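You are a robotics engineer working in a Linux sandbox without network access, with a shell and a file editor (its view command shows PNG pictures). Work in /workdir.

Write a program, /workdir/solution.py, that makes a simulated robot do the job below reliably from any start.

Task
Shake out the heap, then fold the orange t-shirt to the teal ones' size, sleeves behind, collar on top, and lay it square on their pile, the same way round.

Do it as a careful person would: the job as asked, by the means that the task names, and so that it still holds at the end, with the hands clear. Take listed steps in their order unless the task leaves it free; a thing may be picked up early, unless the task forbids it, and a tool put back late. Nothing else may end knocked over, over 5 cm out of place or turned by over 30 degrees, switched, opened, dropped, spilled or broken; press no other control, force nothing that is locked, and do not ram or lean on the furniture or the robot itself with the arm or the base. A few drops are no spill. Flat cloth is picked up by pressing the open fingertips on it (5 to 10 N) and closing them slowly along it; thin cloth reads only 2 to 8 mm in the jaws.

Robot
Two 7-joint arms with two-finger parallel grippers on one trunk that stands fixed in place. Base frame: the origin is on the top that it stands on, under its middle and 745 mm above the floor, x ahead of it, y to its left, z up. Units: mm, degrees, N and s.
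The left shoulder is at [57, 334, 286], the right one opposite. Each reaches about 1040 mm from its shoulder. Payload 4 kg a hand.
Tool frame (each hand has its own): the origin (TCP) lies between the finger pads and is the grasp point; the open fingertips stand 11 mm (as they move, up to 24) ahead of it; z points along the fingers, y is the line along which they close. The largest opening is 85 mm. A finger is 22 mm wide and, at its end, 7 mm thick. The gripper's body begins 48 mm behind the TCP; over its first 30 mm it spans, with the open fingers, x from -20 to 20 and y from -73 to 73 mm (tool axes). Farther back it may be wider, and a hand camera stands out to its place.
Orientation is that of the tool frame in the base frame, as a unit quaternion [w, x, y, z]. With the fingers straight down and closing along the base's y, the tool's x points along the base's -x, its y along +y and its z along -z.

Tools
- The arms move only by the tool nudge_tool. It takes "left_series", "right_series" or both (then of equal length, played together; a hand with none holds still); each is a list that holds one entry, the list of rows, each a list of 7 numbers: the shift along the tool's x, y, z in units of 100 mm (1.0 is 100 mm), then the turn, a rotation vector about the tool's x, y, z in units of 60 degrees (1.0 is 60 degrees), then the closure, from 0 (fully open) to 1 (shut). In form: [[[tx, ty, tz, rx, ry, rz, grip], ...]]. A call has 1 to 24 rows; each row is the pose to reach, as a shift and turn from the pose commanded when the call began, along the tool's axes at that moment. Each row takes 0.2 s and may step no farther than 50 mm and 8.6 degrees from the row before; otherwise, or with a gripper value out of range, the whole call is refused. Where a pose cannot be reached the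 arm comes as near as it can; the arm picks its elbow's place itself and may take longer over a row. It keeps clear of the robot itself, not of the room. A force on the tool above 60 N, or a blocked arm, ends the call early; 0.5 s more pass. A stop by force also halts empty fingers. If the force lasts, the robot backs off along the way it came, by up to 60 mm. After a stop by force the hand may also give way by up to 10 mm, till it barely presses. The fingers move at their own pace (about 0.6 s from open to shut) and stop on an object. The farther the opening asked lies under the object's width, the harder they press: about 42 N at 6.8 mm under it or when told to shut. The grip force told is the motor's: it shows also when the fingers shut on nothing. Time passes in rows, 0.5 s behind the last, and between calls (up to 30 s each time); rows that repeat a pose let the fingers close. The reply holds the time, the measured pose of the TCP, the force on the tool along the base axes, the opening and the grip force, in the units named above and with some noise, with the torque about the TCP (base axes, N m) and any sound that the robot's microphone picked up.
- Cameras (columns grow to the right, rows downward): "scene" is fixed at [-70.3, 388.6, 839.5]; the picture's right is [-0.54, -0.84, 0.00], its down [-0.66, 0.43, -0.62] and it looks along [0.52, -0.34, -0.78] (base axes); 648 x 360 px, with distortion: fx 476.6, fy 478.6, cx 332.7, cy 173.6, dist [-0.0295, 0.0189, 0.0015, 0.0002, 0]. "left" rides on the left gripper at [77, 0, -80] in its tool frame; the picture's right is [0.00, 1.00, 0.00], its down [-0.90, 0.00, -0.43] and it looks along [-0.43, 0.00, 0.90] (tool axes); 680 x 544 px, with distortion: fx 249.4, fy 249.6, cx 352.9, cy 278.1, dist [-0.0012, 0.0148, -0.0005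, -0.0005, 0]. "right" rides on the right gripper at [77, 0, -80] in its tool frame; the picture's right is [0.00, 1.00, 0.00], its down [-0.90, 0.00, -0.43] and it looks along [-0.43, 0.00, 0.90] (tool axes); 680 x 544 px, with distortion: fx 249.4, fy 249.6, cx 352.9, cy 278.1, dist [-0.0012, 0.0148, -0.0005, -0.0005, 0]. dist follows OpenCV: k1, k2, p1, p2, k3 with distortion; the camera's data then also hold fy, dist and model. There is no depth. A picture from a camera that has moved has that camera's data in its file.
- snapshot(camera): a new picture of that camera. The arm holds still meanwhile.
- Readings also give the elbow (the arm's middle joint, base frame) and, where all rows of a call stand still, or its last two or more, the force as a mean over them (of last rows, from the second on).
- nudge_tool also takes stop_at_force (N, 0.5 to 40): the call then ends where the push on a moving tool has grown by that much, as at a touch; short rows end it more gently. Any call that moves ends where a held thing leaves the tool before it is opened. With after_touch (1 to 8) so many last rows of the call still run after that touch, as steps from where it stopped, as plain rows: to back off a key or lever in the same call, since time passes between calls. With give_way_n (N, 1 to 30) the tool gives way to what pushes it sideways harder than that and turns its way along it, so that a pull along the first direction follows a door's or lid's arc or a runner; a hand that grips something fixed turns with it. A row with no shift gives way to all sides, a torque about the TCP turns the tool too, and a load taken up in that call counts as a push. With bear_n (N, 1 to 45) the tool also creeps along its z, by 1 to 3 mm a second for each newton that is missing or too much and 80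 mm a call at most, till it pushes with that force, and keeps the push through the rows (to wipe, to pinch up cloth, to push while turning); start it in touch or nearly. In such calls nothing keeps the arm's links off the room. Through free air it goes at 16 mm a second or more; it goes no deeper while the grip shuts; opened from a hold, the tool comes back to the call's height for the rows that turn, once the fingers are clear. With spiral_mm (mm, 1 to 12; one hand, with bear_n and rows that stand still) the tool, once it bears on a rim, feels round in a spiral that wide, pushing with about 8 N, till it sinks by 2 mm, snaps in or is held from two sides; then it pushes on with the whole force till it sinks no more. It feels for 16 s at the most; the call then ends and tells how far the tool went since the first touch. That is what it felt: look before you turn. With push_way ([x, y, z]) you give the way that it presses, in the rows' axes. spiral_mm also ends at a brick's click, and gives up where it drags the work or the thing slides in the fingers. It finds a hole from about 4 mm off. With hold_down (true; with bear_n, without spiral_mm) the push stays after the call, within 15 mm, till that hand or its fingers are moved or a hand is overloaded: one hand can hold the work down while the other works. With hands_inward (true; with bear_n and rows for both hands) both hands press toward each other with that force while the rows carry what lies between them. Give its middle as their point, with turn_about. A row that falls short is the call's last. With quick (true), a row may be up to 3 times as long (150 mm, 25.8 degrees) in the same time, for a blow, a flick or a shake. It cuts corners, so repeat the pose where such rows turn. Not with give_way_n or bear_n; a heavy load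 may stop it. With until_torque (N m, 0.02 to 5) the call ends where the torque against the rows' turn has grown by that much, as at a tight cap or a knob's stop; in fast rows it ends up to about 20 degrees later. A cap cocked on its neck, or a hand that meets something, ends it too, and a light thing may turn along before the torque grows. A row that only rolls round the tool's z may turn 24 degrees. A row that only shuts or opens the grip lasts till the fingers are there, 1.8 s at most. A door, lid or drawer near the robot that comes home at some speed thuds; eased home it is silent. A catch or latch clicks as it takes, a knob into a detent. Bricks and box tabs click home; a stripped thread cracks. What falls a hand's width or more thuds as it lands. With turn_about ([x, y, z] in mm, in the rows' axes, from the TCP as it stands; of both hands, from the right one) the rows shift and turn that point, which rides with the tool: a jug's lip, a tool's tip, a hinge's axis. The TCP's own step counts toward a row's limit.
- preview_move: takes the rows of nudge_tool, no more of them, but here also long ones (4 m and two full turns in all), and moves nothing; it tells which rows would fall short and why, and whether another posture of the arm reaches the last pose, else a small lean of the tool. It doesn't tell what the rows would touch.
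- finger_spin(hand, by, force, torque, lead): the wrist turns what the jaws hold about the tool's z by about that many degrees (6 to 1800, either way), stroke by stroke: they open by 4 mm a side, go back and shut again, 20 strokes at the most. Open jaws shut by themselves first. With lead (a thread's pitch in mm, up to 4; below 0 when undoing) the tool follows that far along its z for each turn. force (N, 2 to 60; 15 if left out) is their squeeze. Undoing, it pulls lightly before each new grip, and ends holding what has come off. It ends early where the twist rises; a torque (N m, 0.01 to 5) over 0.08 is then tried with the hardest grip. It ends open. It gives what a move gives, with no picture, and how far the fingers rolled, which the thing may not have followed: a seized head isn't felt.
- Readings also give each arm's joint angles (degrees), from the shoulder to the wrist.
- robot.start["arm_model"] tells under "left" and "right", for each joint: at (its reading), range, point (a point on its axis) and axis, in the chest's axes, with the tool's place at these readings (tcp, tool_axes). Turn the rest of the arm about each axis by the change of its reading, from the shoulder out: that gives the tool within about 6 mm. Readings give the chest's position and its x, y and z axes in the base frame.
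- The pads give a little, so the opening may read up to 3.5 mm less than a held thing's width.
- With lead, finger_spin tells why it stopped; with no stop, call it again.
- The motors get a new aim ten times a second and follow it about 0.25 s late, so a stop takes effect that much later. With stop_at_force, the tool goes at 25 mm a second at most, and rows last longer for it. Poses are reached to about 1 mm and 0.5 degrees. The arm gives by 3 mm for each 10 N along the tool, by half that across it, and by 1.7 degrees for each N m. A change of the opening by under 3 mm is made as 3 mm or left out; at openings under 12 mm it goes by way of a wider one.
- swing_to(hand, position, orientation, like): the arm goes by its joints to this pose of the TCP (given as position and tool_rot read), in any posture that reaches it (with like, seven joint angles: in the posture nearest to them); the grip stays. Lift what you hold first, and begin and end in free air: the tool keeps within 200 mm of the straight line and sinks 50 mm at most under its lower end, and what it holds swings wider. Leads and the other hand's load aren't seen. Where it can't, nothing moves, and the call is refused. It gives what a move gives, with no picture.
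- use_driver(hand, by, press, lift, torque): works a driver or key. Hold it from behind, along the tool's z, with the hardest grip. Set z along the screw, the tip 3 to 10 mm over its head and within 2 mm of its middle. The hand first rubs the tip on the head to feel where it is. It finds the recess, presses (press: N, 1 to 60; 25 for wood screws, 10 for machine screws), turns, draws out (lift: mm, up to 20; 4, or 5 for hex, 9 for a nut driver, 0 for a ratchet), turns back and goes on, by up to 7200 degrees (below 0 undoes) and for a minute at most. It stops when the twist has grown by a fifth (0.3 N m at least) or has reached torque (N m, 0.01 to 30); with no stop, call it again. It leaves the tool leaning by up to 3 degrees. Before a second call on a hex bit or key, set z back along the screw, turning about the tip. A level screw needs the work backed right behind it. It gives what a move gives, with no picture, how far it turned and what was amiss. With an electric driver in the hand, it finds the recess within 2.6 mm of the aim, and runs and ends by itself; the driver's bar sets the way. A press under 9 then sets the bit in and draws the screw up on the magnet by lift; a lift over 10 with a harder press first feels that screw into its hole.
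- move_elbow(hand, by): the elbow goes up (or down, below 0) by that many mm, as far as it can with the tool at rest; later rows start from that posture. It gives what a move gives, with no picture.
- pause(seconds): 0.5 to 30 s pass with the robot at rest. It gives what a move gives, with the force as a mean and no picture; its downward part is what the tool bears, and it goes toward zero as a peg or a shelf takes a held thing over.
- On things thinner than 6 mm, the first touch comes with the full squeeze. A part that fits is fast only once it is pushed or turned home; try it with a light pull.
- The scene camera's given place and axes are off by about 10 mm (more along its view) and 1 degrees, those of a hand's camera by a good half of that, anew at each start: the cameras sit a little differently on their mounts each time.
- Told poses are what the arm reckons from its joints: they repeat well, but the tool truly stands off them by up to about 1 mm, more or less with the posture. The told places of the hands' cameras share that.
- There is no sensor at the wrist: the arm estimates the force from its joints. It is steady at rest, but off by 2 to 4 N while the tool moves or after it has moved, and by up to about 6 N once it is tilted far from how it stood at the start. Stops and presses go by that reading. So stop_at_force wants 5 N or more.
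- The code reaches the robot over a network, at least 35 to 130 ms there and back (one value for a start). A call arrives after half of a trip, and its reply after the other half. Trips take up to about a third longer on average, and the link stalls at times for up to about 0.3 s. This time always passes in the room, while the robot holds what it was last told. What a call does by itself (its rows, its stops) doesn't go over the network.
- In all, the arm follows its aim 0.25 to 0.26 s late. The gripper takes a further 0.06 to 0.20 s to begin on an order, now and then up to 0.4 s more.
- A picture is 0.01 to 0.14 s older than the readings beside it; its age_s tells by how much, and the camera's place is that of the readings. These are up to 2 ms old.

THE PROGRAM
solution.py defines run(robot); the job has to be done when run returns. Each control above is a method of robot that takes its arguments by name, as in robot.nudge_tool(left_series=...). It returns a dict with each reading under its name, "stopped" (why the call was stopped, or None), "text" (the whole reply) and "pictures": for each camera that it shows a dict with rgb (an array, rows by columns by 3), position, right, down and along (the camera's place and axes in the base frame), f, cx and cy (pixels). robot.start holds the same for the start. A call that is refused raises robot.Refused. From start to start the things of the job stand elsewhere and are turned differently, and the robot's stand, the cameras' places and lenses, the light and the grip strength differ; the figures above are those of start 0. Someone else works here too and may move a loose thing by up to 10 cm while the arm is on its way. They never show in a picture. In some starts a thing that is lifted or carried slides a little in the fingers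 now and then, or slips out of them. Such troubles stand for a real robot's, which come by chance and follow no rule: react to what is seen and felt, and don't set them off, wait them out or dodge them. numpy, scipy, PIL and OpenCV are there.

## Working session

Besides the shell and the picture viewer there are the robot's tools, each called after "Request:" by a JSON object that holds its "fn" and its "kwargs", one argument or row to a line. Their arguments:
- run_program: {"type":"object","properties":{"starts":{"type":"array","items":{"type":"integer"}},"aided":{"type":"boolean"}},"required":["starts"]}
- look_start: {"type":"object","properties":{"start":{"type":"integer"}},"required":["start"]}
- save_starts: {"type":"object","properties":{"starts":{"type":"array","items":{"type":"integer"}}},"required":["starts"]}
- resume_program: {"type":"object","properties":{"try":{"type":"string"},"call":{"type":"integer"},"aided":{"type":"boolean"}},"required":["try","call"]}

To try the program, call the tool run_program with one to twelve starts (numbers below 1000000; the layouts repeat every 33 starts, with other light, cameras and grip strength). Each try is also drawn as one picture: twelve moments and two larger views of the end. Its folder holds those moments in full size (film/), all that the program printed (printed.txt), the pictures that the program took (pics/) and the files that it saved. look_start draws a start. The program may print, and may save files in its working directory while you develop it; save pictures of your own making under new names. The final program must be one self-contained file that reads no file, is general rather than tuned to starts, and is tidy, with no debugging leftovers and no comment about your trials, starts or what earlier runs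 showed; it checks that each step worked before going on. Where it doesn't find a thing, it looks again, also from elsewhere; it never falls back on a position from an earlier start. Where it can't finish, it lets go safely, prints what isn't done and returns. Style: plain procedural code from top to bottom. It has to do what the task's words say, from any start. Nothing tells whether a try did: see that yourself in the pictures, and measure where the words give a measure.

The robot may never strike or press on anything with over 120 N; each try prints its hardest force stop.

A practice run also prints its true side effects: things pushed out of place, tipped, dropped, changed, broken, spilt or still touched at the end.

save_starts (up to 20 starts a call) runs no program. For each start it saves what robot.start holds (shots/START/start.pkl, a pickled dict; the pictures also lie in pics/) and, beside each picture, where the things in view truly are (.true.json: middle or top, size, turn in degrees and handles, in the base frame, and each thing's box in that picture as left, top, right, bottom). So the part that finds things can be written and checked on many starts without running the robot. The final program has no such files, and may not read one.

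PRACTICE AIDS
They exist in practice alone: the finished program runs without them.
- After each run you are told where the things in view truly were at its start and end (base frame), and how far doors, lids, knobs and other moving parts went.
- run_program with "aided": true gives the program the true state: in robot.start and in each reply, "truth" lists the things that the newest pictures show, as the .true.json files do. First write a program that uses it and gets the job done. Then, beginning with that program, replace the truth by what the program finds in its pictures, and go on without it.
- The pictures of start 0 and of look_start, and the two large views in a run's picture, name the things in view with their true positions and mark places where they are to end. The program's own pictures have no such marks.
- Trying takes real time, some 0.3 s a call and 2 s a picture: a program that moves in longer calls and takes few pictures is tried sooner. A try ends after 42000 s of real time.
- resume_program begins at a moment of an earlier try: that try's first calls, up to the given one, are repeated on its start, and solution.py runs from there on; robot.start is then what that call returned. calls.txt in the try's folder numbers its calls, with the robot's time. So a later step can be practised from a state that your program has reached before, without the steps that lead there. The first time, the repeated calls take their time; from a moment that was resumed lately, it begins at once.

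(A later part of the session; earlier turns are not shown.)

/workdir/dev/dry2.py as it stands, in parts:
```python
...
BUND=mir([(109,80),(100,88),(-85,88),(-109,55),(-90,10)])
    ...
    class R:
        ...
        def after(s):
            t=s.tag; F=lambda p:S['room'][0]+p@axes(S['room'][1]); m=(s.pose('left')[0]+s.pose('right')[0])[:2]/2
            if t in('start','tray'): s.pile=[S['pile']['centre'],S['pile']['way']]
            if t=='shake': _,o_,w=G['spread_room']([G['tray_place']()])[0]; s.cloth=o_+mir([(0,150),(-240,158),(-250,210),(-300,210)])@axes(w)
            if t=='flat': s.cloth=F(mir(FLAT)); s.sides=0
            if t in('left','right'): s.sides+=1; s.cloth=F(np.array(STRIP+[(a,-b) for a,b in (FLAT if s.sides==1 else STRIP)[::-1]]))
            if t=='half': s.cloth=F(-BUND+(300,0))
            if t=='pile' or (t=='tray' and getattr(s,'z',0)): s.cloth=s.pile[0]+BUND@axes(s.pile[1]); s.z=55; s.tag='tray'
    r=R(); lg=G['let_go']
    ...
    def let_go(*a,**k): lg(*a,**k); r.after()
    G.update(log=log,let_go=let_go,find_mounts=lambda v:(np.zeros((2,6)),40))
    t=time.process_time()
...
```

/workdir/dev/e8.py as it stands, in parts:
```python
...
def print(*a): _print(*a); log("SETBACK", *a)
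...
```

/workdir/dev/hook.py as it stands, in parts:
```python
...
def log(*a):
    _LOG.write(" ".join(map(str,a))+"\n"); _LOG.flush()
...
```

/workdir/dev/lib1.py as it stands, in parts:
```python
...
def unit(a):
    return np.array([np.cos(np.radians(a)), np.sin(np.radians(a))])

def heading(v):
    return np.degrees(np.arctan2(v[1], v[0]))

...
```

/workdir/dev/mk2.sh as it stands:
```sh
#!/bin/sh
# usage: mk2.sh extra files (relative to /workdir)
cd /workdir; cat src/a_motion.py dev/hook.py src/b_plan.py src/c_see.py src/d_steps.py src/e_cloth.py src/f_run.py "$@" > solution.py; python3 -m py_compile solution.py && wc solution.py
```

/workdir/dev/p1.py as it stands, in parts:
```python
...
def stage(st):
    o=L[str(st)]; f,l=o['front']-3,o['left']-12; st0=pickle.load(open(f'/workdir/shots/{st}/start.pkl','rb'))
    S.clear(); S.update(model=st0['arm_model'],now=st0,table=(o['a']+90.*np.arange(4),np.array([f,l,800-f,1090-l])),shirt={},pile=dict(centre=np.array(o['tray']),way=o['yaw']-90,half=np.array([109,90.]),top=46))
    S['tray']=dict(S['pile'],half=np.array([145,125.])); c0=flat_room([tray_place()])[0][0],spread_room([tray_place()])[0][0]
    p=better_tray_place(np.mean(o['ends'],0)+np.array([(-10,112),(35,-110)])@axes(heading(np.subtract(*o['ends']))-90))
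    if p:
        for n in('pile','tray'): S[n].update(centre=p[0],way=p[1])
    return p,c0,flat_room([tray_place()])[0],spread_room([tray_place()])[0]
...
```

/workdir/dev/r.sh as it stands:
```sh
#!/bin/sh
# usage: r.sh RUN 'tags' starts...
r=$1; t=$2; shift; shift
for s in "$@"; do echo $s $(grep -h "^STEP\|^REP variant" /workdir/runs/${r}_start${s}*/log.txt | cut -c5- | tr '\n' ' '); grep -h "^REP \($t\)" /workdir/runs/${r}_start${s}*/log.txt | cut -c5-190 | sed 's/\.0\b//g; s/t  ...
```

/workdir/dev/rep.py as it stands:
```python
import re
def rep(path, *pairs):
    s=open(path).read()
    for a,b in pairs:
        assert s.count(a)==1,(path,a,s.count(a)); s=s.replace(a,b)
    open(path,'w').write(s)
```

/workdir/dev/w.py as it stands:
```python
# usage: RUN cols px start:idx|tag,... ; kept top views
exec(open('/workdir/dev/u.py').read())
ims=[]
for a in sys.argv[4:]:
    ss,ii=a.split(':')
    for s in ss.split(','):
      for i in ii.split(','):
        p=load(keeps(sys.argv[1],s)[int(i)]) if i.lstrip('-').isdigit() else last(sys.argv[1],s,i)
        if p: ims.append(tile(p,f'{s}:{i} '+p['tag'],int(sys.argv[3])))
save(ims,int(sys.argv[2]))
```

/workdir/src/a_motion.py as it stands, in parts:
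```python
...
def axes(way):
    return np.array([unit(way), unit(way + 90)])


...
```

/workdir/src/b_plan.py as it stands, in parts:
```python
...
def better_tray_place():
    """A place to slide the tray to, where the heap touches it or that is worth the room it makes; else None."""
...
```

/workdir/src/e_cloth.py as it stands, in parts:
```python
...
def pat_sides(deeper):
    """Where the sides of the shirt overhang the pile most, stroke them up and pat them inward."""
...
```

```bash
cd /workdir && python3 - <<'E'
exec(open('/workdir/dev/rep.py').read())
rep('dev/dry2.py',("s.cloth=s.pile[0]+BUND@axes(s.pile[1]); s.z=55; s.tag='tray'","s.cloth=s.pile[0]+(BUND+(t=='pile')*np.array([0,-20])*(BUND[:,1:]<-85)*(BUND[:,:1]<0))@axes(s.pile[1]); s.z=55; s.tag='tray'"),
("            if t=='half':","            if t=='free': s.cloth=s.cloth+40*unit(G['heading'](s.cloth.mean(0)-s.pile[0]))\n            if t=='half':"),
("    G.update(log=log,","    ps=G['pat_sides']\n    def pat_sides(d): ps(d); r.cloth=r.pile[0]+BUND@axes(r.pile[1])\n    G.update(pat_sides=pat_sides,log=log,"))
rep('dev/p1.py',("p=better_tray_place(np.mean(o['ends'],0)+np.array([(-10,112),(35,-110)])@axes(heading(np.subtract(*o['ends']))-90))","S['shirt']['edge']=np.mean(o['ends'],0)+np.array([(-5,118),(-62,38),(-88,-8),(-38,-72),(0,-118),(85,-112),(110,0),(80,70)])@axes(heading(np.subtract(*o['ends']))-90); p=better_tray_place()"))
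E
sh dev/mk2.sh dev/e8.py; export OMP_NUM_THREADS=1; nproc; (timeout 560 python3 dev/dry2.py 31 10 17 18 12 22 20 8 0 2 3 > /tmp/d1.txt 2>&1 &); timeout 560 python3 dev/dry2.py 1 4 5 7 11 13 15 23 25 30 32 > /tmp/d2.txt 2>&1; sleep 15; cat /tmp/d1.txt /tmp/d2.txt | grep -v "collar is not seen" | cut -c1-220
```

```text
 1456  9190 68385 solution.py
1
31 cpu 20 t 163 sw 9 start(-j2 6) tray() pile(lean 32 -j2 -1)
10 cpu 19 t 166 sw 12 start(-j2 6) tray() half(j7 159) pile(lean 32 -j2 -2)
17 cpu 25 t 174 sw 12 start(-j2 6) tray()
18 cpu 15 t 134 sw 8 start(-j2 6) half(j7 163) pile(lean 67) tray()
12 cpu 17 t 172 sw 9 start(-j2 6) tray() left(-j2 -2) pile(lean 44)
22 cpu 19 t 169 sw 8 start(-j2 6) tray(sL 271) shake(-j2 5) pile(-j2 -1)
20 cpu 17 t 140 sw 12 start(-j2 6) flat(-j2 2) half(j7 165) pile(lean 67 -j2 6) tray()
8 cpu 28 t 167 sw 9 start(-j2 6) tray() flat(lean 34) pile(lean 35)
0 cpu 18 t 166 sw 7 start(-j2 6) tray(sR 248) flat(-j2 -2)
2 cpu 20 t 180 sw 14 start(-j2 6) tray(sR 251) pile(-j2 -2)
3 cpu 24 t 175 sw 13 start(-j2 6) tray() shake(-j2 -2) pile(-j2 1)
1 cpu 15 t 134 sw 7 start(-j2 6) flat(lean 34) pile(lean 33) tray()
4 cpu 23 t 174 sw 10 start(-j2 6) tray() pile(-j2 2)
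5 cpu 21 t 173 sw 13 start(-j2 6) tray() pile(-j2 5) pat(j7 163)
7 cpu 21 t 167 sw 13 start(-j2 6) tray(sR 254) shake(-j2 -3) flat(lean 33 -j2 1)
11 cpu 19 t 170 sw 11 start(-j2 6) tray() shake(-j2 -2) flat(lean 35)
13 cpu 15 t 135 sw 11 start(-j2 6) pile(-j2 0) tray()
15 cpu 25 t 172 sw 14 start(-j2 6) tray(sR 250) shake(lean 33) half(sR 109 j7 172)
23 cpu 22 t 173 sw 12 start(-j2 6) tray(sL 271) shake(lean 33 -j2 3) pile(-j2 -0)
25 cpu 23 t 173 sw 12 start(-j2 6) tray() pile(-j2 0) pat(j7 158)
30 cpu 14 t 134 sw 7 start(-j2 6) tray()
32 cpu 19 t 167 sw 6 start(-j2 6) tray(sR 299) shake(j7 160) flat(-j2 -2)
```

```bash
cd /workdir && sh dev/mk2.sh dev/e8.py; mkdir -p old/024 && cp src/*.py old/024/
```

```text
 1456  9190 68385 solution.py
```

Request:
{"fn": "run_program", "kwargs": {
  "starts": [328,307,314,315,319,317,305,309,302,312,322,297]
}}

```text
start 328: the program ran to its end; ended at 299 s after 174 calls; force stops 0; side effects: none; picture: runs/024_start328/film.png
truly, at the start (base frame, mm): orange t-shirt middle [320.0, 101.0, 31.0], its own corners (two of the hem, then the upper outer ends) [[354.0, 100.0, 8.0], [332.0, 115.0, 1.0], [298.0, 203.0, 1.0], [308.0, -2.0, 2.0]], the middle of its top edge [273.0, 101.0, 2.0], 21% lying open; folded teal t-shirt middle [314.0, 346.0, 36.0], turned 98.0 degrees; folded teal t-shirt middle [311.0, 349.0, 15.0], turned 95.0 degrees; linen tray middle [314.0, 351.0, 6.0], turned 97.0 degrees
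truly, at the end (base frame, mm): orange t-shirt middle [322.0, 346.0, 63.0], its own corners (two of the hem, then the upper outer ends) [[242.0, 290.0, 55.0], [238.0, 355.0, 51.0], [321.0, 322.0, 71.0], [314.0, 373.0, 57.0]], the middle of its top edge [205.0, 324.0, 48.0], 26% lying open; folded teal t-shirt middle [316.0, 344.0, 36.0], turned 98.0 degrees; folded teal t-shirt middle [314.0, 347.0, 15.0], turned 95.0 degrees; linen tray middle [316.0, 349.0, 6.0], turned 97.0 degrees; balcony door left sash middle [212.0, -541.0, 362.0], slid to 0.0 (shut 0.0, open 600.0)
truly, parts that move: balcony door left sash slides from 0 (shut) to 600 (open) mm: 0 at the start, 0 to 0 on the way, 0 at the end

start 307: the program ran to its end; ended at 303 s after 176 calls; force stops 0; side effects: none; picture: runs/024_start307/film.png
truly, at the start (base frame, mm): orange t-shirt middle [217.0, 94.0, 31.0], its own corners (two of the hem, then the upper outer ends) [[249.0, 104.0, 8.0], [224.0, 111.0, 1.0], [162.0, 182.0, 1.0], [241.0, -7.0, 2.0]], the middle of its top edge [173.0, 78.0, 2.0], 21% lying open; folded teal t-shirt middle [280.0, 311.0, 36.0], turned 86.0 degrees; folded teal t-shirt middle [282.0, 323.0, 15.0], turned 84.0 degrees; linen tray middle [282.0, 316.0, 6.0], turned 85.0 degrees
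truly, at the end (base frame, mm): orange t-shirt middle [290.0, 305.0, 61.0], its own corners (two of the hem, then the upper outer ends) [[217.0, 255.0, 53.0], [217.0, 365.0, 54.0], [255.0, 263.0, 65.0], [233.0, 334.0, 63.0]], the middle of its top edge [168.0, 312.0, 48.0], 29% lying open; folded teal t-shirt middle [279.0, 309.0, 36.0], turned 87.0 degrees; folded teal t-shirt middle [281.0, 321.0, 15.0], turned 84.0 degrees; linen tray middle [281.0, 314.0, 6.0], turned 85.0 degrees
truly, parts that move: balcony door left sash slides from 0 (shut) to 600 (open) mm: 0 at the start, 0 to 0 on the way, 0 at the end

start 314: the program ran to its end; ended at 314 s after 195 calls; force stops 0; side effects: none; picture: runs/024_start314/film.png
truly, at the start (base frame, mm): orange t-shirt middle [261.0, -87.0, 31.0], its own corners (two of the hem, then the upper outer ends) [[282.0, -113.0, 8.0], [280.0, -86.0, 1.0], [321.0, -2.0, 1.0], [177.0, -148.0, 2.0]], the middle of its top edge [229.0, -52.0, 2.0], 21% lying open; folded teal t-shirt middle [491.0, 97.0, 36.0], turned 73.0 degrees; folded teal t-shirt middle [498.0, 107.0, 15.0], turned 70.0 degrees; linen tray middle [494.0, 101.0, 6.0], turned 71.0 degrees
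truly, at the end (base frame, mm): orange t-shirt middle [497.0, 92.0, 62.0], its own corners (two of the hem, then the upper outer ends) [[437.0, 65.0, 50.0], [442.0, 176.0, 54.0], [480.0, 91.0, 65.0], [428.0, 99.0, 56.0]], the middle of its top edge [370.0, 126.0, 40.0], 29% lying open; folded teal t-shirt middle [491.0, 95.0, 36.0], turned 73.0 degrees; folded teal t-shirt middle [498.0, 105.0, 15.0], turned 71.0 degrees; linen tray middle [494.0, 100.0, 6.0], turned 72.0 degrees
shake_out: the orange cloth seems to have moved.

start 315: the program ran to its end; ended at 256 s after 140 calls; force stops 0; side effects: none; picture: runs/024_start315/film.png
truly, at the start (base frame, mm): orange t-shirt middle [286.0, 80.0, 31.0], its own corners (two of the hem, then the upper outer ends) [[311.0, 103.0, 8.0], [285.0, 99.0, 1.0], [199.0, 138.0, 1.0], [348.0, -2.0, 2.0]], the middle of its top edge [251.0, 48.0, 2.0], 21% lying open; folded teal t-shirt middle [309.0, 351.0, 36.0], turned 119.0 degrees; folded teal t-shirt middle [306.0, 363.0, 15.0], turned 116.0 degrees; linen tray middle [307.0, 356.0, 6.0], turned 118.0 degrees
truly, at the end (base frame, mm): orange t-shirt middle [325.0, 363.0, 63.0], its own corners (two of the hem, then the upper outer ends) [[272.0, 291.0, 53.0], [250.0, 378.0, 74.0], [318.0, 337.0, 60.0], [268.0, 401.0, 61.0]], the middle of its top edge [226.0, 297.0, 48.0], 26% lying open; folded teal t-shirt middle [309.0, 351.0, 36.0], turned 119.0 degrees; folded teal t-shirt middle [306.0, 363.0, 15.0], turned 116.0 degrees; linen tray middle [307.0, 356.0, 6.0], turned 118.0 degrees
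truly, parts that move: balcony door left sash slides from 0 (shut) to 600 (open) mm: 0 at the start, 0 to 0 on the way, 0 at the end

start 319: the program ran to its end; ended at 344 s after 192 calls; force stops 0; side effects: none; picture: runs/024_start319/film.png
truly, at the start (base frame, mm): orange t-shirt middle [159.0, -158.0, 31.0], its own corners (two of the hem, then the upper outer ends) [[191.0, -168.0, 8.0], [175.0, -147.0, 1.0], [165.0, -54.0, 1.0], [119.0, -254.0, 2.0]], the middle of its top edge [113.0, -145.0, 2.0], 22% lying open; folded teal t-shirt middle [371.0, 1.0, 36.0], turned 40.0 degrees; folded teal t-shirt middle [382.0, 9.0, 15.0], turned 37.0 degrees; linen tray middle [376.0, 3.0, 6.0], turned 39.0 degrees
truly, at the end (base frame, mm): orange t-shirt middle [378.0, -7.0, 62.0], its own corners (two of the hem, then the upper outer ends) [[268.0, 21.0, 49.0], [350.0, 110.0, 51.0], [372.0, -37.0, 65.0], [389.0, 34.0, 56.0]], the middle of its top edge [301.0, 77.0, 60.0], 26% lying open; folded teal t-shirt middle [369.0, 3.0, 36.0], turned 39.0 degrees; folded teal t-shirt middle [380.0, 11.0, 15.0], turned 37.0 degrees; linen tray middle [374.0, 6.0, 6.0], turned 38.0 degrees

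start 317: the program ran to its end; ended at 286 s after 159 calls; force stops 0; side effects: none; picture: runs/024_start317/film.png
truly, at the start (base frame, mm): orange t-shirt middle [236.0, 29.0, 31.0], its own corners (two of the hem, then the upper outer ends) [[267.0, 44.0, 8.0], [240.0, 48.0, 1.0], [169.0, 109.0, 1.0], [273.0, -67.0, 2.0]], the middle of its top edge [194.0, 8.0, 2.0], 21% lying open; folded teal t-shirt middle [276.0, 345.0, 36.0], turned 90.0 degrees; folded teal t-shirt middle [277.0, 354.0, 15.0], turned 87.0 degrees; linen tray middle [277.0, 350.0, 6.0], turned 89.0 degrees
truly, at the end (base frame, mm): orange t-shirt middle [293.0, 349.0, 61.0], its own corners (two of the hem, then the upper outer ends) [[195.0, 304.0, 53.0], [185.0, 396.0, 61.0], [271.0, 304.0, 69.0], [262.0, 384.0, 60.0]], the middle of its top edge [175.0, 353.0, 56.0], 26% lying open; folded teal t-shirt middle [276.0, 345.0, 36.0], turned 90.0 degrees; folded teal t-shirt middle [277.0, 354.0, 15.0], turned 87.0 degrees; linen tray middle [277.0, 350.0, 6.0], turned 89.0 degrees
truly, parts that move: balcony door left sash slides from 0 (shut) to 600 (open) mm: 0 at the start, 0 to 0 on the way, 0 at the end

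start 305: the program ran to its end; ended at 287 s after 164 calls; force stops 0; side effects: none; picture: runs/024_start305/film.png
truly, at the start (base frame, mm): orange t-shirt middle [430.0, -153.0, 31.0], its own corners (two of the hem, then the upper outer ends) [[456.0, -132.0, 8.0], [430.0, -133.0, 1.0], [347.0, -90.0, 1.0], [488.0, -239.0, 2.0]], the middle of its top edge [394.0, -183.0, 2.0], 21% lying open; folded teal t-shirt middle [437.0, 144.0, 36.0], turned 86.0 degrees; folded teal t-shirt middle [439.0, 156.0, 15.0], turned 84.0 degrees; balcony door left sash middle [312.0, -741.0, 362.0], slid to 0.0 (shut 0.0, open 600.0); linen tray middle [439.0, 149.0, 6.0], turned 85.0 degrees
truly, at the end (base frame, mm): orange t-shirt middle [449.0, 146.0, 62.0], its own corners (two of the hem, then the upper outer ends) [[367.0, 122.0, 57.0], [362.0, 171.0, 55.0], [460.0, 125.0, 60.0], [414.0, 197.0, 63.0]], the middle of its top edge [330.0, 155.0, 48.0], 26% lying open; folded teal t-shirt middle [436.0, 146.0, 36.0], turned 86.0 degrees; folded teal t-shirt middle [438.0, 158.0, 15.0], turned 83.0 degrees; linen tray middle [438.0, 150.0, 6.0], turned 85.0 degrees
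truly, parts that move: balcony door left sash slides from 0 (shut) to 600 (open) mm: 0 at the start, 0 to 0 on the way, 0 at the end

start 309: the program ran to its end; ended at 299 s after 174 calls; force stops 0; side effects: none; picture: runs/024_start309/film.png
truly, at the start (base frame, mm): orange t-shirt middle [245.0, -120.0, 31.0], its own corners (two of the hem, then the upper outer ends) [[279.0, -123.0, 8.0], [258.0, -106.0, 1.0], [226.0, -18.0, 1.0], [230.0, -223.0, 2.0]], the middle of its top edge [198.0, -118.0, 2.0], 21% lying open; folded teal t-shirt middle [307.0, 165.0, 36.0], turned 105.0 degrees; folded teal t-shirt middle [304.0, 167.0, 15.0], turned 102.0 degrees; linen tray middle [306.0, 170.0, 6.0], turned 104.0 degrees; balcony door left sash middle [212.0, -741.0, 362.0], slid to 0.0 (shut 0.0, open 600.0)
truly, at the end (base frame, mm): orange t-shirt middle [309.0, 160.0, 61.0], its own corners (two of the hem, then the upper outer ends) [[242.0, 95.0, 50.0], [203.0, 196.0, 55.0], [265.0, 107.0, 70.0], [258.0, 184.0, 56.0]], the middle of its top edge [193.0, 128.0, 48.0], 28% lying open; folded teal t-shirt middle [303.0, 162.0, 36.0], turned 105.0 degrees; folded teal t-shirt middle [301.0, 164.0, 15.0], turned 102.0 degrees; linen tray middle [303.0, 167.0, 6.0], turned 104.0 degrees
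truly, parts that move: balcony door left sash slides from 0 (shut) to 600 (open) mm: 0 at the start, 0 to 0 on the way, 0 at the end

start 302: the program ran to its end; ended at 298 s after 184 calls; force stops 0; side effects: none; picture: runs/024_start302/film.png
truly, at the start (base frame, mm): orange t-shirt middle [133.0, -128.0, 31.0], its own corners (two of the hem, then the upper outer ends) [[160.0, -148.0, 8.0], [151.0, -123.0, 1.0], [172.0, -31.0, 1.0], [66.0, -206.0, 2.0]], the middle of its top edge [94.0, -101.0, 2.0], 21% lying open; folded teal t-shirt middle [434.0, 108.0, 36.0], turned 73.0 degrees; folded teal t-shirt middle [440.0, 118.0, 15.0], turned 70.0 degrees; linen tray middle [436.0, 113.0, 6.0], turned 72.0 degrees
truly, at the end (base frame, mm): orange t-shirt middle [444.0, 102.0, 64.0], its own corners (two of the hem, then the upper outer ends) [[367.0, 101.0, 49.0], [386.0, 148.0, 62.0], [447.0, 74.0, 73.0], [430.0, 149.0, 64.0]], the middle of its top edge [326.0, 112.0, 48.0], 25% lying open; folded teal t-shirt middle [432.0, 108.0, 36.0], turned 72.0 degrees; folded teal t-shirt middle [439.0, 118.0, 15.0], turned 70.0 degrees; linen tray middle [435.0, 112.0, 6.0], turned 71.0 degrees
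shake_out: the orange cloth seems to have moved.
Not done: the collar is not seen in the middle on top.

start 312: the program ran to its end; ended at 330 s after 186 calls; force stops 0; side effects: none; picture: runs/024_start312/film.png
truly, at the start (base frame, mm): orange t-shirt middle [202.0, -194.0, 31.0], its own corners (two of the hem, then the upper outer ends) [[230.0, -214.0, 8.0], [221.0, -189.0, 1.0], [240.0, -98.0, 1.0], [135.0, -273.0, 2.0]], the middle of its top edge [163.0, -168.0, 2.0], 21% lying open; folded teal t-shirt middle [385.0, 0.0, 36.0], turned 26.0 degrees; folded teal t-shirt middle [392.0, 1.0, 15.0], turned 24.0 degrees; linen tray middle [390.0, 2.0, 6.0], turned 25.0 degrees
truly, at the end (base frame, mm): orange t-shirt middle [395.0, -10.0, 62.0], its own corners (two of the hem, then the upper outer ends) [[322.0, 41.0, 48.0], [421.0, 91.0, 48.0], [383.0, -20.0, 64.0], [401.0, 43.0, 65.0]], the middle of its top edge [326.0, 89.0, 48.0], 26% lying open; folded teal t-shirt middle [385.0, 2.0, 36.0], turned 26.0 degrees; folded teal t-shirt middle [393.0, 3.0, 15.0], turned 24.0 degrees; linen tray middle [390.0, 4.0, 6.0], turned 25.0 degrees
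shake_out: the orange cloth seems to have moved.

start 322: the program ran to its end; ended at 282 s after 166 calls; force stops 0; side effects: none; picture: runs/024_start322/film.png
truly, at the start (base frame, mm): orange t-shirt middle [250.0, -95.0, 31.0], its own corners (two of the hem, then the upper outer ends) [[281.0, -109.0, 8.0], [267.0, -87.0, 1.0], [268.0, 7.0, 1.0], [200.0, -186.0, 2.0]], the middle of its top edge [207.0, -77.0, 2.0], 21% lying open; folded teal t-shirt middle [465.0, 171.0, 36.0], turned 44.0 degrees; folded teal t-shirt middle [473.0, 177.0, 15.0], turned 41.0 degrees; linen tray middle [470.0, 174.0, 6.0], turned 43.0 degrees
truly, at the end (base frame, mm): orange t-shirt middle [474.0, 166.0, 63.0], its own corners (two of the hem, then the upper outer ends) [[404.0, 189.0, 53.0], [447.0, 244.0, 50.0], [451.0, 129.0, 69.0], [441.0, 214.0, 73.0]], the middle of its top edge [403.0, 254.0, 48.0], 25% lying open; folded teal t-shirt middle [469.0, 172.0, 36.0], turned 43.0 degrees; folded teal t-shirt middle [477.0, 178.0, 15.0], turned 41.0 degrees; linen tray middle [473.0, 175.0, 6.0], turned 42.0 degrees
truly, parts that move: balcony door left sash slides from 0 (shut) to 600 (open) mm: 0 at the start, 0 to 0 on the way, 0 at the end

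start 297: the program ran to its end; ended at 488 s after 273 calls; force stops 0; side effects: linen tray was pushed out of place; picture: runs/024_start297/film.png
truly, at the start (base frame, mm): orange t-shirt middle [182.0, 73.0, 31.0], its own corners (two of the hem, then the upper outer ends) [[212.0, 56.0, 8.0], [200.0, 80.0, 1.0], [209.0, 173.0, 1.0], [125.0, -13.0, 2.0]], the middle of its top edge [141.0, 95.0, 2.0], 21% lying open; folded teal t-shirt middle [468.0, 211.0, 36.0], turned 71.0 degrees; folded teal t-shirt middle [474.0, 220.0, 15.0], turned 69.0 degrees; linen tray middle [471.0, 215.0, 6.0], turned 70.0 degrees
truly, at the end (base frame, mm): orange t-shirt middle [319.0, 60.0, 5.0], its own corners (two of the hem, then the upper outer ends) [[479.0, -102.0, -62.0], [288.0, -67.0, 6.0], [86.0, 141.0, 8.0], [499.0, 89.0, 1.0]], the middle of its top edge [306.0, 257.0, 2.0], 80% lying open; linen tray middle [612.0, 244.0, 6.0], turned 48.0 degrees
fold_in_half: the shirt does not lie at full length.
fold_in_half: the shirt does not lie at full length.
Not done: the shirt is not spread flat.
Not done: the tray is not back in its place.
```

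```bash
cd /workdir; sh dev/r.sh 024 'right\|half\|pile\|pat' 328 307 314 315 319 317 305 309 302 312 322; grep -h 'REP\|SETBACK' runs/024_start297/log.txt | cut -c1-230; python3 dev/w.py 024 6 260 328,307,314,315,319,317,305,309,302,312,322:-1
```

```text
328 tray free shake flat left right half pile tray
right 436 [86,88,88,85,83] [82,82,74,75,77] half 215 [168,168,170,170,172] pile 230 [168,180,178,174,167] beyond [[-13,13],[-6,-2]] 1.6 T T collar [109,-2] 
307 tray shake flat left right half pile pat tray
right 436 [87,89,90,89,84] [77,83,79,76,74] half 214 [182,181,178,178,174] pile 236 [183,193,188,186,179] beyond [[-2,4],[-6,12]] 1 T T collar [118,-2] pat 241 [183,195,189,183,178] beyond [[0,7],[-1,8]] 0.7 T T collar [120,2] 
314 tray shake shake flat left right half pile tray
right 432 [84,85,81,80,82] [75,82,80,80,71] half 223 [166,167,171,171,170] pile 240 [168,197,197,189,177] beyond [[-5,17],[6,7]] 2.6 T T collar [120,-4] 
315 shake flat left right half pile
right 437 [87,85,85,82,74] [75,73,76,76,68] half 215 [172,171,172,172,174] pile 224 [169,186,179,164,166] beyond [[1,-9],[2,-0]] -0 T T collar [111,10] 
319 tray shake flat flat left right half pile tray
right 415 [89,92,94,94,90] [87,83,76,72,66] half 217 [180,178,177,172,164] pile 225 [180,187,182,171,167] beyond [[-1,1],[-4,9]] 4.9 T T collar [110,-2] 
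317 shake flat left right half pile
right 438 [86,89,91,92,94] [78,78,79,77,71] half 220 [178,176,179,179,168] pile 225 [190,190,185,177,178] beyond [[-6,1],[4,2]] 1.6 T T collar [110,-6] 
305 tray shake flat left right half pile tray
right 439 [83,90,89,88,86] [71,78,79,83,88] half 216 [169,163,171,172,169] pile 232 [172,182,174,172,173] beyond [[-1,5],[-9,3]] 0.6 T T collar [116,-8] 
309 tray shake flat left right half pile pat tray
right 438 [86,88,88,88,84] [85,82,83,79,72] half 221 [180,179,181,180,178] pile 232 [184,198,189,182,173] beyond [[-6,7],[-2,14]] -0.2 T T collar [115,2] pat 243 [183,194,187,183,177] beyond [[3,9],[-1,10]] -0.7 T T collar [121,4] 
302 tray shake shake flat left right half pile tray
right 438 [89,86,84,82,74] [80,77,78,79,73] half 218 [167,167,168,167,165] pile 220 [152,179,179,170,162] beyond [[-4,1],[-7,6]] 8.7 T F collar [110,0] 
312 tray shake shake flat left right half pile tray
right 420 [88,91,88,86,83] [82,79,73,71,64] half 210 [172,171,171,174,173] pile 226 [161,188,186,180,170] beyond [[1,-3],[6,-8]] 0.1 T T collar [111,22] 
322 tray shake flat left right half pile tray
right 434 [88,86,82,79,74] [80,76,84,83,83] half 216 [171,171,172,171,172] pile 221 [164,182,177,173,171] beyond [[-8,0],[-6,2]] -0.3 T T collar [108,-12] 
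REP heap t 59 cov 0.80 [110.  88.] 38.10981320125694 [390. 715. 410. 370.]
REP tray [469. 216.] -20 to [611. 245.] -42
REP heap t 90 cov 0.81 [110.  88.] 38.10981320125694 [390. 715. 410. 370.]
REP shake t 122 cov 2.68 hem 297 edge -107
REP flat t 157 cov 3.69 tall 436 edge 11 [159.0, 160.0, 161.0, 192.0, 112.0] [158.0, 161.0, 161.0, 213.0, 134.0] hem [3.0, -0.0, 3.0]
REP left t 180 cov 2.83 tall 436 edge 13 [81.0, 82.0, 81.0, 78.0, 77.0] [158.0, 161.0, 161.0, 214.0, 134.0]
REP right t 203 cov 1.98 tall 435 edge 13 [86.0, 89.0, 90.0, 89.0, 86.0] [85.0, 83.0, 81.0, 79.0, 84.0]
REP half t 228 cov 0.98 tall 244 [180.0, 182.0, 190.0, 178.0, 139.0]
SETBACK fold_in_half: the shirt does not lie at full length.
REP half t 234 cov 0.99 tall 243 [180.0, 183.0, 190.0, 179.0, 140.0]
SETBACK fold_in_half: the shirt does not lie at full length.
REP half t 239 cov 0.99 tall 242 [179.0, 182.0, 190.0, 179.0, 140.0]
REP shake t 278 cov 2.40 hem 287 edge -108
REP flat t 319 cov 3.07 tall 422 edge 16 [111.0, 137.0, 132.0, 113.0, 78.0] [138.0, 125.0, 176.0, 202.0, 120.0] hem [92.0, -0.0, -14.0]
REP flat t 351 cov 2.81 tall 434 edge 30 [110.0, 130.0, 146.0, 121.0, 86.0] [134.0, 100.0, 136.0, 152.0, 86.0] hem [169.0, 1.0, -1.0]
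REP shake t 383 cov 2.40 hem 231 edge -136
REP shake t 422 cov 2.54 hem 231 edge -110
REP flat t 454 cov 2.84 tall 426 edge 19 [110.0, 142.0, 168.0, 139.0, 74.0] [127.0, 95.0, 125.0, 143.0, 113.0] hem [108.0, 0.0, 239.0]
REP flat t 488 cov 3.25 tall 422 edge 8 [99.0, 155.0, 163.0, 152.0, 73.0] [153.0, 132.0, 180.0, 181.0, 142.0] hem [76.0, 0.0, -6.0]
SETBACK Not done: the shirt is not spread flat.
SETBACK Not done: the tray is not back in its place.
```

View /workdir/pics/v.png

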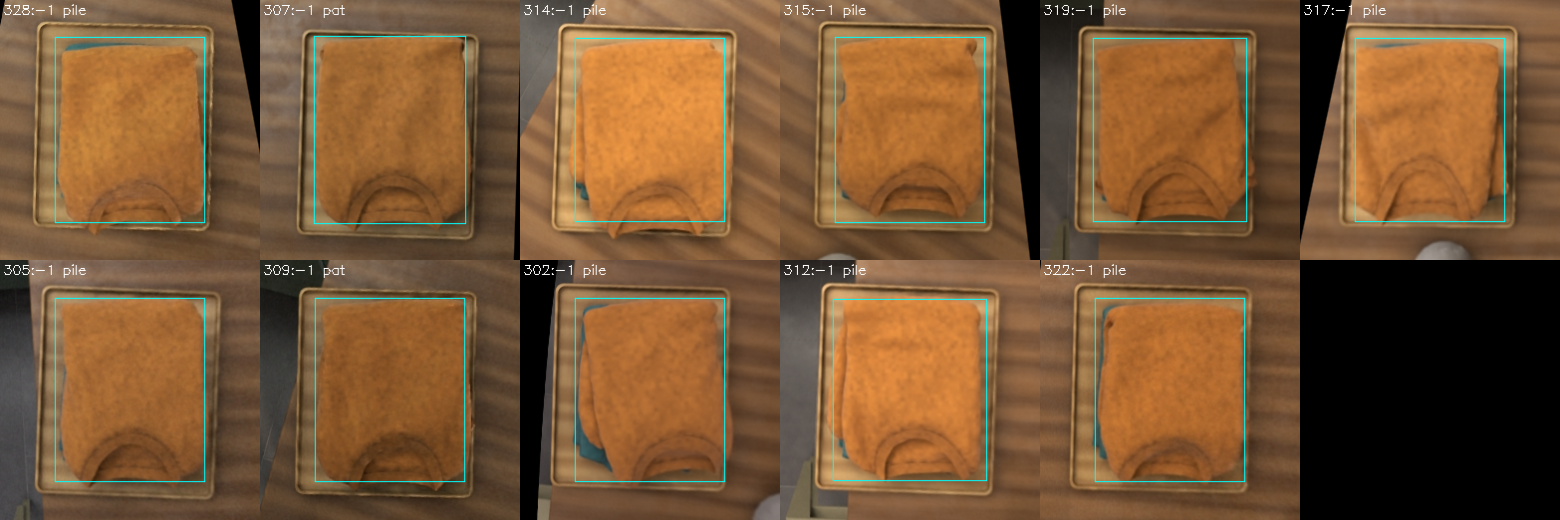

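```bash
cd /workdir && python3 dev/w.py 024 6 260 297:5,6,9,10,11,12 302:1,2,3,6,7,8; for s in 314 302 312; do grep -h 'REP heap\|REP shake\|SETBACK' runs/024_start$s/log.txt | cut -c1-100; done; cat dev/lg.sh; sh dev/lg.sh 024 297 half 1 16 | cut -c1-230
```

```text
REP heap t 45 cov 0.75 [110.  88.] 40.43893880296798 [535. 670. 260. 395.]
REP heap t 83 cov 0.84 [110.  88.] 40.43893880296798 [535. 670. 260. 395.]
SETBACK shake_out: the orange cloth seems to have moved.
REP shake t 98 cov 0.76 hem 228 edge -187
REP shake t 132 cov 2.63 hem 299 edge -121
REP heap t 46 cov 0.79 [109.  88.] 39.34137724164225 [440. 615. 355. 475.]
REP heap t 73 cov 0.78 [109.  88.] 39.34137724164225 [440. 615. 355. 475.]
SETBACK shake_out: the orange cloth seems to have moved.
REP shake t 90 cov 0.80 hem 201 edge -149
REP shake t 131 cov 2.73 hem 300 edge -55
SETBACK Not done: the collar is not seen in the middle on top.
REP heap t 46 cov 0.76 [109.  90.] 39.79753803203829 [540. 520. 260. 475.]
REP heap t 93 cov 0.76 [109.  90.] 39.79753803203829 [540. 520. 260. 475.]
SETBACK shake_out: the orange cloth seems to have moved.
REP shake t 108 cov 0.76 hem 106 edge -155
REP shake t 158 cov 2.66 hem 297 edge -78
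#!/bin/sh
# usage: lg.sh RUN start tag nth lines
awk "/^STEP $3/{c++} c>=$4" /workdir/runs/$1_start$2*/log.txt | grep -v "TRUTH\|preview" | sed 's/ sw [0-9]* j \[[^]]*\]//g; s/real [0-9]* //; s/nudge_tool //; s/, /,/g; s/!! ..stops so far[^]]*N.\]//' | cut -c1-${6:-150} | head -${5:-14}
STEP half
113 t=205.2 | [423,230,287,181,6,-2] g 72.2 F [-3,0,1] | [201,46,260,220,1,2] g 72.5 F [0,0,-1]
114 t=206.2 | [358,262,193,205,9,-3] g 58.1 F [-1,0,2] | [132,75,180,221,0,0] g 58.1 F [-1,0,0]
115 t=207.7 | [228,241,99,233,8,-9] g 45.2 F [-1,1,4] | [115,160,100,220,-6,-5] g 45.2 F [-2,0,-1]
119 t=211.9 | [226,242,4,261,4,-16] g 2.7 F [-1,-1,10] | [117,158,4,221,-11,-9] g 4.3 F [1,0,4]
120 t=216.1 | [458,-35,32,262,19,-19] g 2.7 F [-2,1,3] | [355,-128,33,223,5,-14] g 4.3 F [0,-1,-1]
121 t=217.8 | [458,-35,35,262,19,-19] g 29.6 F [-1,1,4] | [355,-128,36,223,5,-14] g 30.4 F [0,-1,-1]
122 t=220.0 | [472,-49,146,265,17,-13] g 29.6 F [0,0,1] | [367,-145,146,222,7,-14] g 30.4 F [-1,0,-2]
123 t=221.9 | [499,74,222,270,12,-8] g 48.8 F [-1,-2,2] | [342,-157,197,221,9,-2] g 48.4 F [0,0,0]
124 t=223.7 | [483,135,300,275,6,-4] g 66.7 F [-1,-1,2] | [347,-110,249,221,6,1] g 67.1 F [-1,1,0]
125 swing_to t=226.4 | [482,135,302,275,6,-4] g 66.7 F [0,0,1] | [347,-110,249,221,6,1] g 67.1 F [-1,1,0]
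126 t=228.1 | [465,182,380,280,0,0] g 85.0 F [-1,2,2] | [344,-56,300,220,3,3] g 85.0 F [-1,0,0]
REP half t 228 cov 0.98 tall 244 [180.0,182.0,190.0,178.0,139.0]
STEP half
SETBACK fold_in_half: the shirt does not lie at full length.
128 t=229.9 | [464,184,383,280,0,0] g 85.0 F [0,2,2] | [344,-56,303,220,3,3] g 85.0 F [-1,0,-1]
```

View /workdir/pics/v.png

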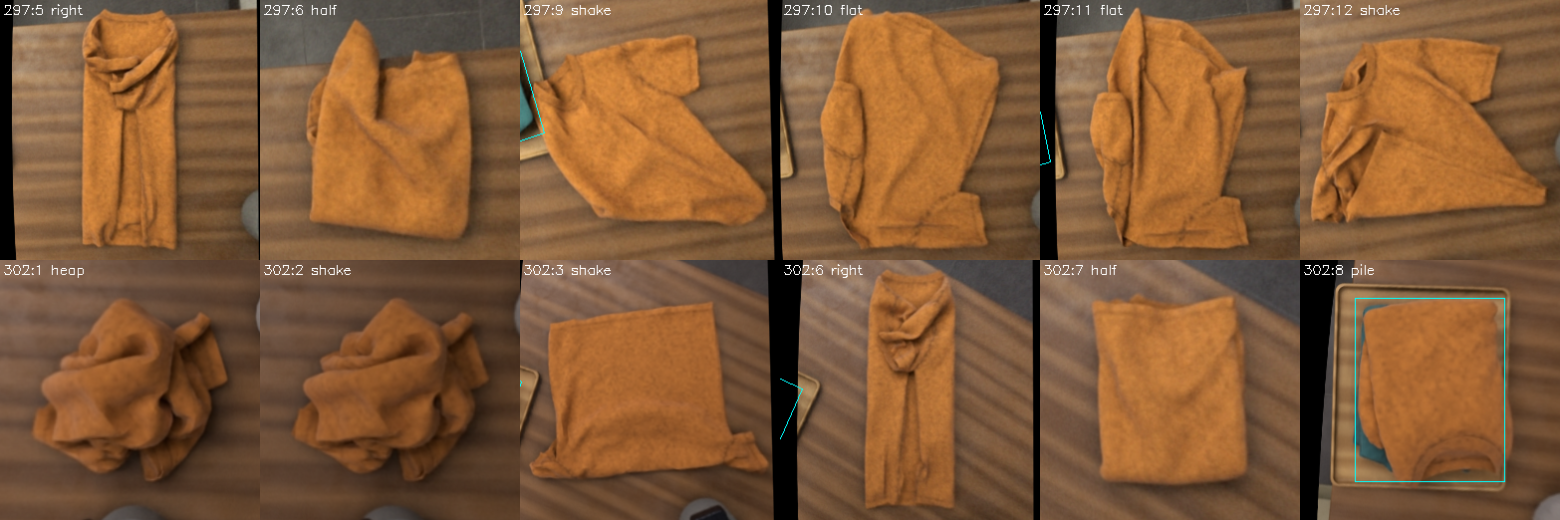

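```bash
cd /workdir && sh dev/lg.sh 024 302 pile 1 22 | tail -14 | cut -c1-150; cat > dev/n4.py <<'E'
# usage: RUN.. ; pinch poses (yaw, lean, gap) in half and pile steps
import sys,re,glob,numpy as np
for run in sys.argv[1:]:
  for f in sorted(glob.glob(f'/workdir/runs/{run}_start*/log.txt')):
    tag=None; out=[]; got=False
    for l in open(f):
        if l.startswith('STEP'): tag=l.split()[1]; got=False
        m=re.findall(r'\| \[([^]]*)\] g ([\d.]+)',l)
        if tag in('half','pile') and len(m)==2 and not got and float(m[0][1])<12 and float(m[1][1])<12:
            q=np.array([eval(a) for a,_ in m]); w=np.degrees(np.arctan2(*(q[0,:2]-q[1,:2])[::-1])); A=np.array([[np.sin(np.radians(w)),-np.cos(np.radians(w))],[np.cos(np.radians(w)),np.sin(np.radians(w))]])
            out.append(f"{tag} yaw {np.round((q[:,3]-w+90)%180-90).astype(int).tolist()} lean {np.round(q[:,4:6]@A.T).astype(int).tolist()} g {m[0][1]} {m[1][1]}".replace(', ',',')); got=True
    print(f.split('start')[1][:3],' | '.join(out[:2]))
E
python3 dev/n4.py 018 020 024
```

```text
159 t=264.5 | [257,520,264,233,6,10] g 6.0 F [1,1,2] | [178,422,264,231,1,-24] g 6.3 F [-1,2,1]
160 t=267.9 | [451,363,61,233,25,-10] g 6.0 F [-1,-1,1] | [371,265,61,225,1,-19] g 6.9 F [-2,4,4]
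161 t=268.8 | [451,363,63,233,25,-10] g 30.0 F [0,0,1] | [372,264,64,225,1,-19] g 29.7 F [-2,1,1]
162 t=270.3 | [470,346,174,233,26,-9] g 30.0 F [1,0,3] | [388,245,174,227,2,-15] g 29.7 F [0,3,1]
163 t=271.8 | [431,368,216,232,19,-3] g 48.0 F [0,2,0] | [413,79,242,214,-2,-8] g 48.9 F [-1,2,0]
164 t=272.9 | [394,341,257,232,15,-1] g 67.2 F [1,1,1] | [441,-37,310,201,-1,-4] g 66.9 F [0,0,0]
165 t=274.1 | [352,339,299,231,17,1] g 85.2 F [1,0,0] | [464,-183,379,187,-1,0] g 84.9 F [-2,2,1]
REP pile t 274 cov 0.96 tall 220 [152.0,179.0,179.0,170.0,162.0] beyond [[-4.0,1.0],[-7.0,6.0]] 8.7 True False collar [110.0,0.0]
SETBACK Not done: the collar is not seen in the middle on top.
167 t=275.4 | [364,339,309,231,19,1] g 85.2 F [-1,1,1] | [467,-183,380,187,0,0] g 84.9 F [-1,1,0]
168 t=276.5 | [368,340,319,231,18,1] g 85.2 F [1,1,0] | [467,-183,380,187,0,0] g 84.9 F [-1,2,0]
169 t=277.6 | [357,341,329,231,18,1] g 85.2 F [-1,1,0] | [465,-182,380,187,0,0] g 84.9 F [-1,2,2]
STEP tray
REP tray [352. 367.] -41 to [435. 111.] -19
234 half yaw [-30,-47] lean [[7,9],[23,19]] g 4.1 6.0 | pile yaw [-10,-15] lean [[1,11],[0,-2]] g 7.1 6.4
238 half yaw [27,33] lean [[17,-11],[-4,2]] g 3.2 3.9 | pile yaw [0,-5] lean [[-1,-3],[-1,-16]] g 7.6 7.1
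242 half yaw [5,39] lean [[0,1],[4,-2]] g 5.1 3.9 | pile yaw [-7,-21] lean [[1,12],[3,7]] g 6.2 7.0
243 half yaw [13,81] lean [[-4,15],[44,-6]] g 4.8 4.8 | pile yaw [-15,-13] lean [[-1,1],[-3,-13]] g 8.0 7.1
246 half yaw [-3,15] lean [[1,13],[5,2]] g 4.8 3.2 | pile yaw [7,8] lean [[-2,14],[-2,7]] g 6.8 7.5
248 half yaw [-15,26] lean [[2,12],[3,-7]] g 6.7 3.2 | pile yaw [-1,0] lean [[-1,-6],[0,-4]] g 7.7 6.7
249 half yaw [2,8] lean [[2,7],[2,0]] g 3.6 6.4 | pile yaw [0,-1] lean [[-1,-2],[-1,-5]] g 6.8 6.8
253 half yaw [16,80] lean [[2,1],[36,-4]] g 4.8 4.4
260 half yaw [1,1] lean [[0,10],[3,6]] g 3.2 6.9 | pile yaw [-3,-3] lean [[-1,1],[-1,0]] g 7.1 7.6
261 half yaw [-4,3] lean [[0,4],[0,-3]] g 4.1 7.2 | pile yaw [1,2] lean [[0,1],[0,0]] g 7.2 7.7
262 
263 half yaw [-23,-2] lean [[10,21],[-1,-13]] g 2.0 4.8 | pile yaw [-4,-4] lean [[0,-4],[0,-15]] g 7.5 7.5
264 half yaw [-19,6] lean [[7,18],[1,-13]] g 3.9 5.1 | pile yaw [-4,-2] lean [[1,4],[-1,-19]] g 7.0 6.2
272 half yaw [1,0] lean [[-1,4],[1,0]] g 2.8 2.8 | pile yaw [-3,-4] lean [[-1,-2],[-1,-4]] g 6.4 6.8
274 half yaw [-10,3] lean [[0,1],[1,-3]] g 5.9 4.5 | pile yaw [-4,-4] lean [[-1,-3],[0,-4]] g 7.6 7.6
275 half yaw [-8,-17] lean [[1,8],[-2,-8]] g 7.3 5.1 | pile yaw [2,-4] lean [[-1,8],[-1,-14]] g 6.8 7.6
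276 half yaw [0,-1] lean [[-1,5],[4,3]] g 4.4 3.2 | pile yaw [-2,-2] lean [[-1,-2],[-1,-3]] g 6.4 8.4
284 half yaw [-28,-16] lean [[13,23],[3,12]] g 6.1 2.9 | pile yaw [-2,-6] lean [[0,6],[2,1]] g 7.6 7.6
285 half yaw [-2,-3] lean [[-1,1],[-1,-6]] g 4.8 6.7 | pile yaw [-2,-3] lean [[-1,1],[-1,0]] g 6.4 7.3
286 half yaw [25,28] lean [[3,0],[10,-3]] g 2.9 3.2 | pile yaw [2,2] lean [[-1,8],[0,-8]] g 6.7 6.7
287 half yaw [34,10] lean [[2,8],[1,-1]] g 4.3 4.3 | pile yaw [7,9] lean [[-2,12],[0,-2]] g 6.7 6.7
289 half yaw [19,37] lean [[1,-2],[7,-9]] g 2.4 3.2 | pile yaw [0,0] lean [[-1,-7],[-1,-9]] g 6.8 7.2
292 half yaw [4,-13] lean [[-2,28],[6,16]] g 5.1 5.1 | pile yaw [4,1] lean [[-1,3],[0,-12]] g 7.1 6.8
295 
297 half yaw [43,3] lean [[15,-7],[0,-14]] g 2.7 4.3
302 half yaw [-5,-26] lean [[3,-10],[11,-8]] g 6.9 2.4 | pile yaw [2,-6] lean [[-1,7],[-2,-17]] g 6.3 7.2
305 half yaw [3,3] lean [[-1,6],[0,-3]] g 4.8 3.2 | pile yaw [-3,-4] lean [[-1,-1],[-1,-8]] g 7.1 8.0
307 half yaw [-9,8] lean [[-1,2],[0,-2]] g 5.7 3.9 | pile yaw [-2,-2] lean [[-1,-1],[-1,-2]] g 6.8 7.5
309 half yaw [-6,-6] lean [[0,7],[6,8]] g 4.8 4.1 | pile yaw [-4,-3] lean [[-1,-1],[-1,-2]] g 6.5 6.5
312 half yaw [6,10] lean [[-2,4],[4,3]] g 4.6 3.0 | pile yaw [-4,-20] lean [[-1,11],[-1,-6]] g 7.6 7.6
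314 half yaw [-14,-27] lean [[-2,1],[-2,-8]] g 3.6 2.7 | pile yaw [-1,-2] lean [[0,-7],[-1,-12]] g 6.8 7.7
315 half yaw [9,10] lean [[-1,6],[3,1]] g 6.1 3.5 | pile yaw [-2,-3] lean [[-1,-2],[-2,-7]] g 7.2 7.2
317 half yaw [-14,37] lean [[11,18],[0,8]] g 2.5 2.9 | pile yaw [-24,-18] lean [[1,7],[3,0]] g 7.6 7.2
319 half yaw [27,20] lean [[2,2],[3,-3]] g 4.8 6.0 | pile yaw [-1,-8] lean [[0,9],[-1,-9]] g 8.5 6.9
322 half yaw [-17,-24] lean [[0,-3],[2,-6]] g 5.7 3.4 | pile yaw [-5,-22] lean [[-1,3],[-2,-13]] g 6.5 6.5
328 half yaw [-5,2] lean [[0,2],[0,-3]] g 4.3 6.1 | pile yaw [-2,-3] lean [[0,0],[-1,-6]] g 7.2 6.4
```

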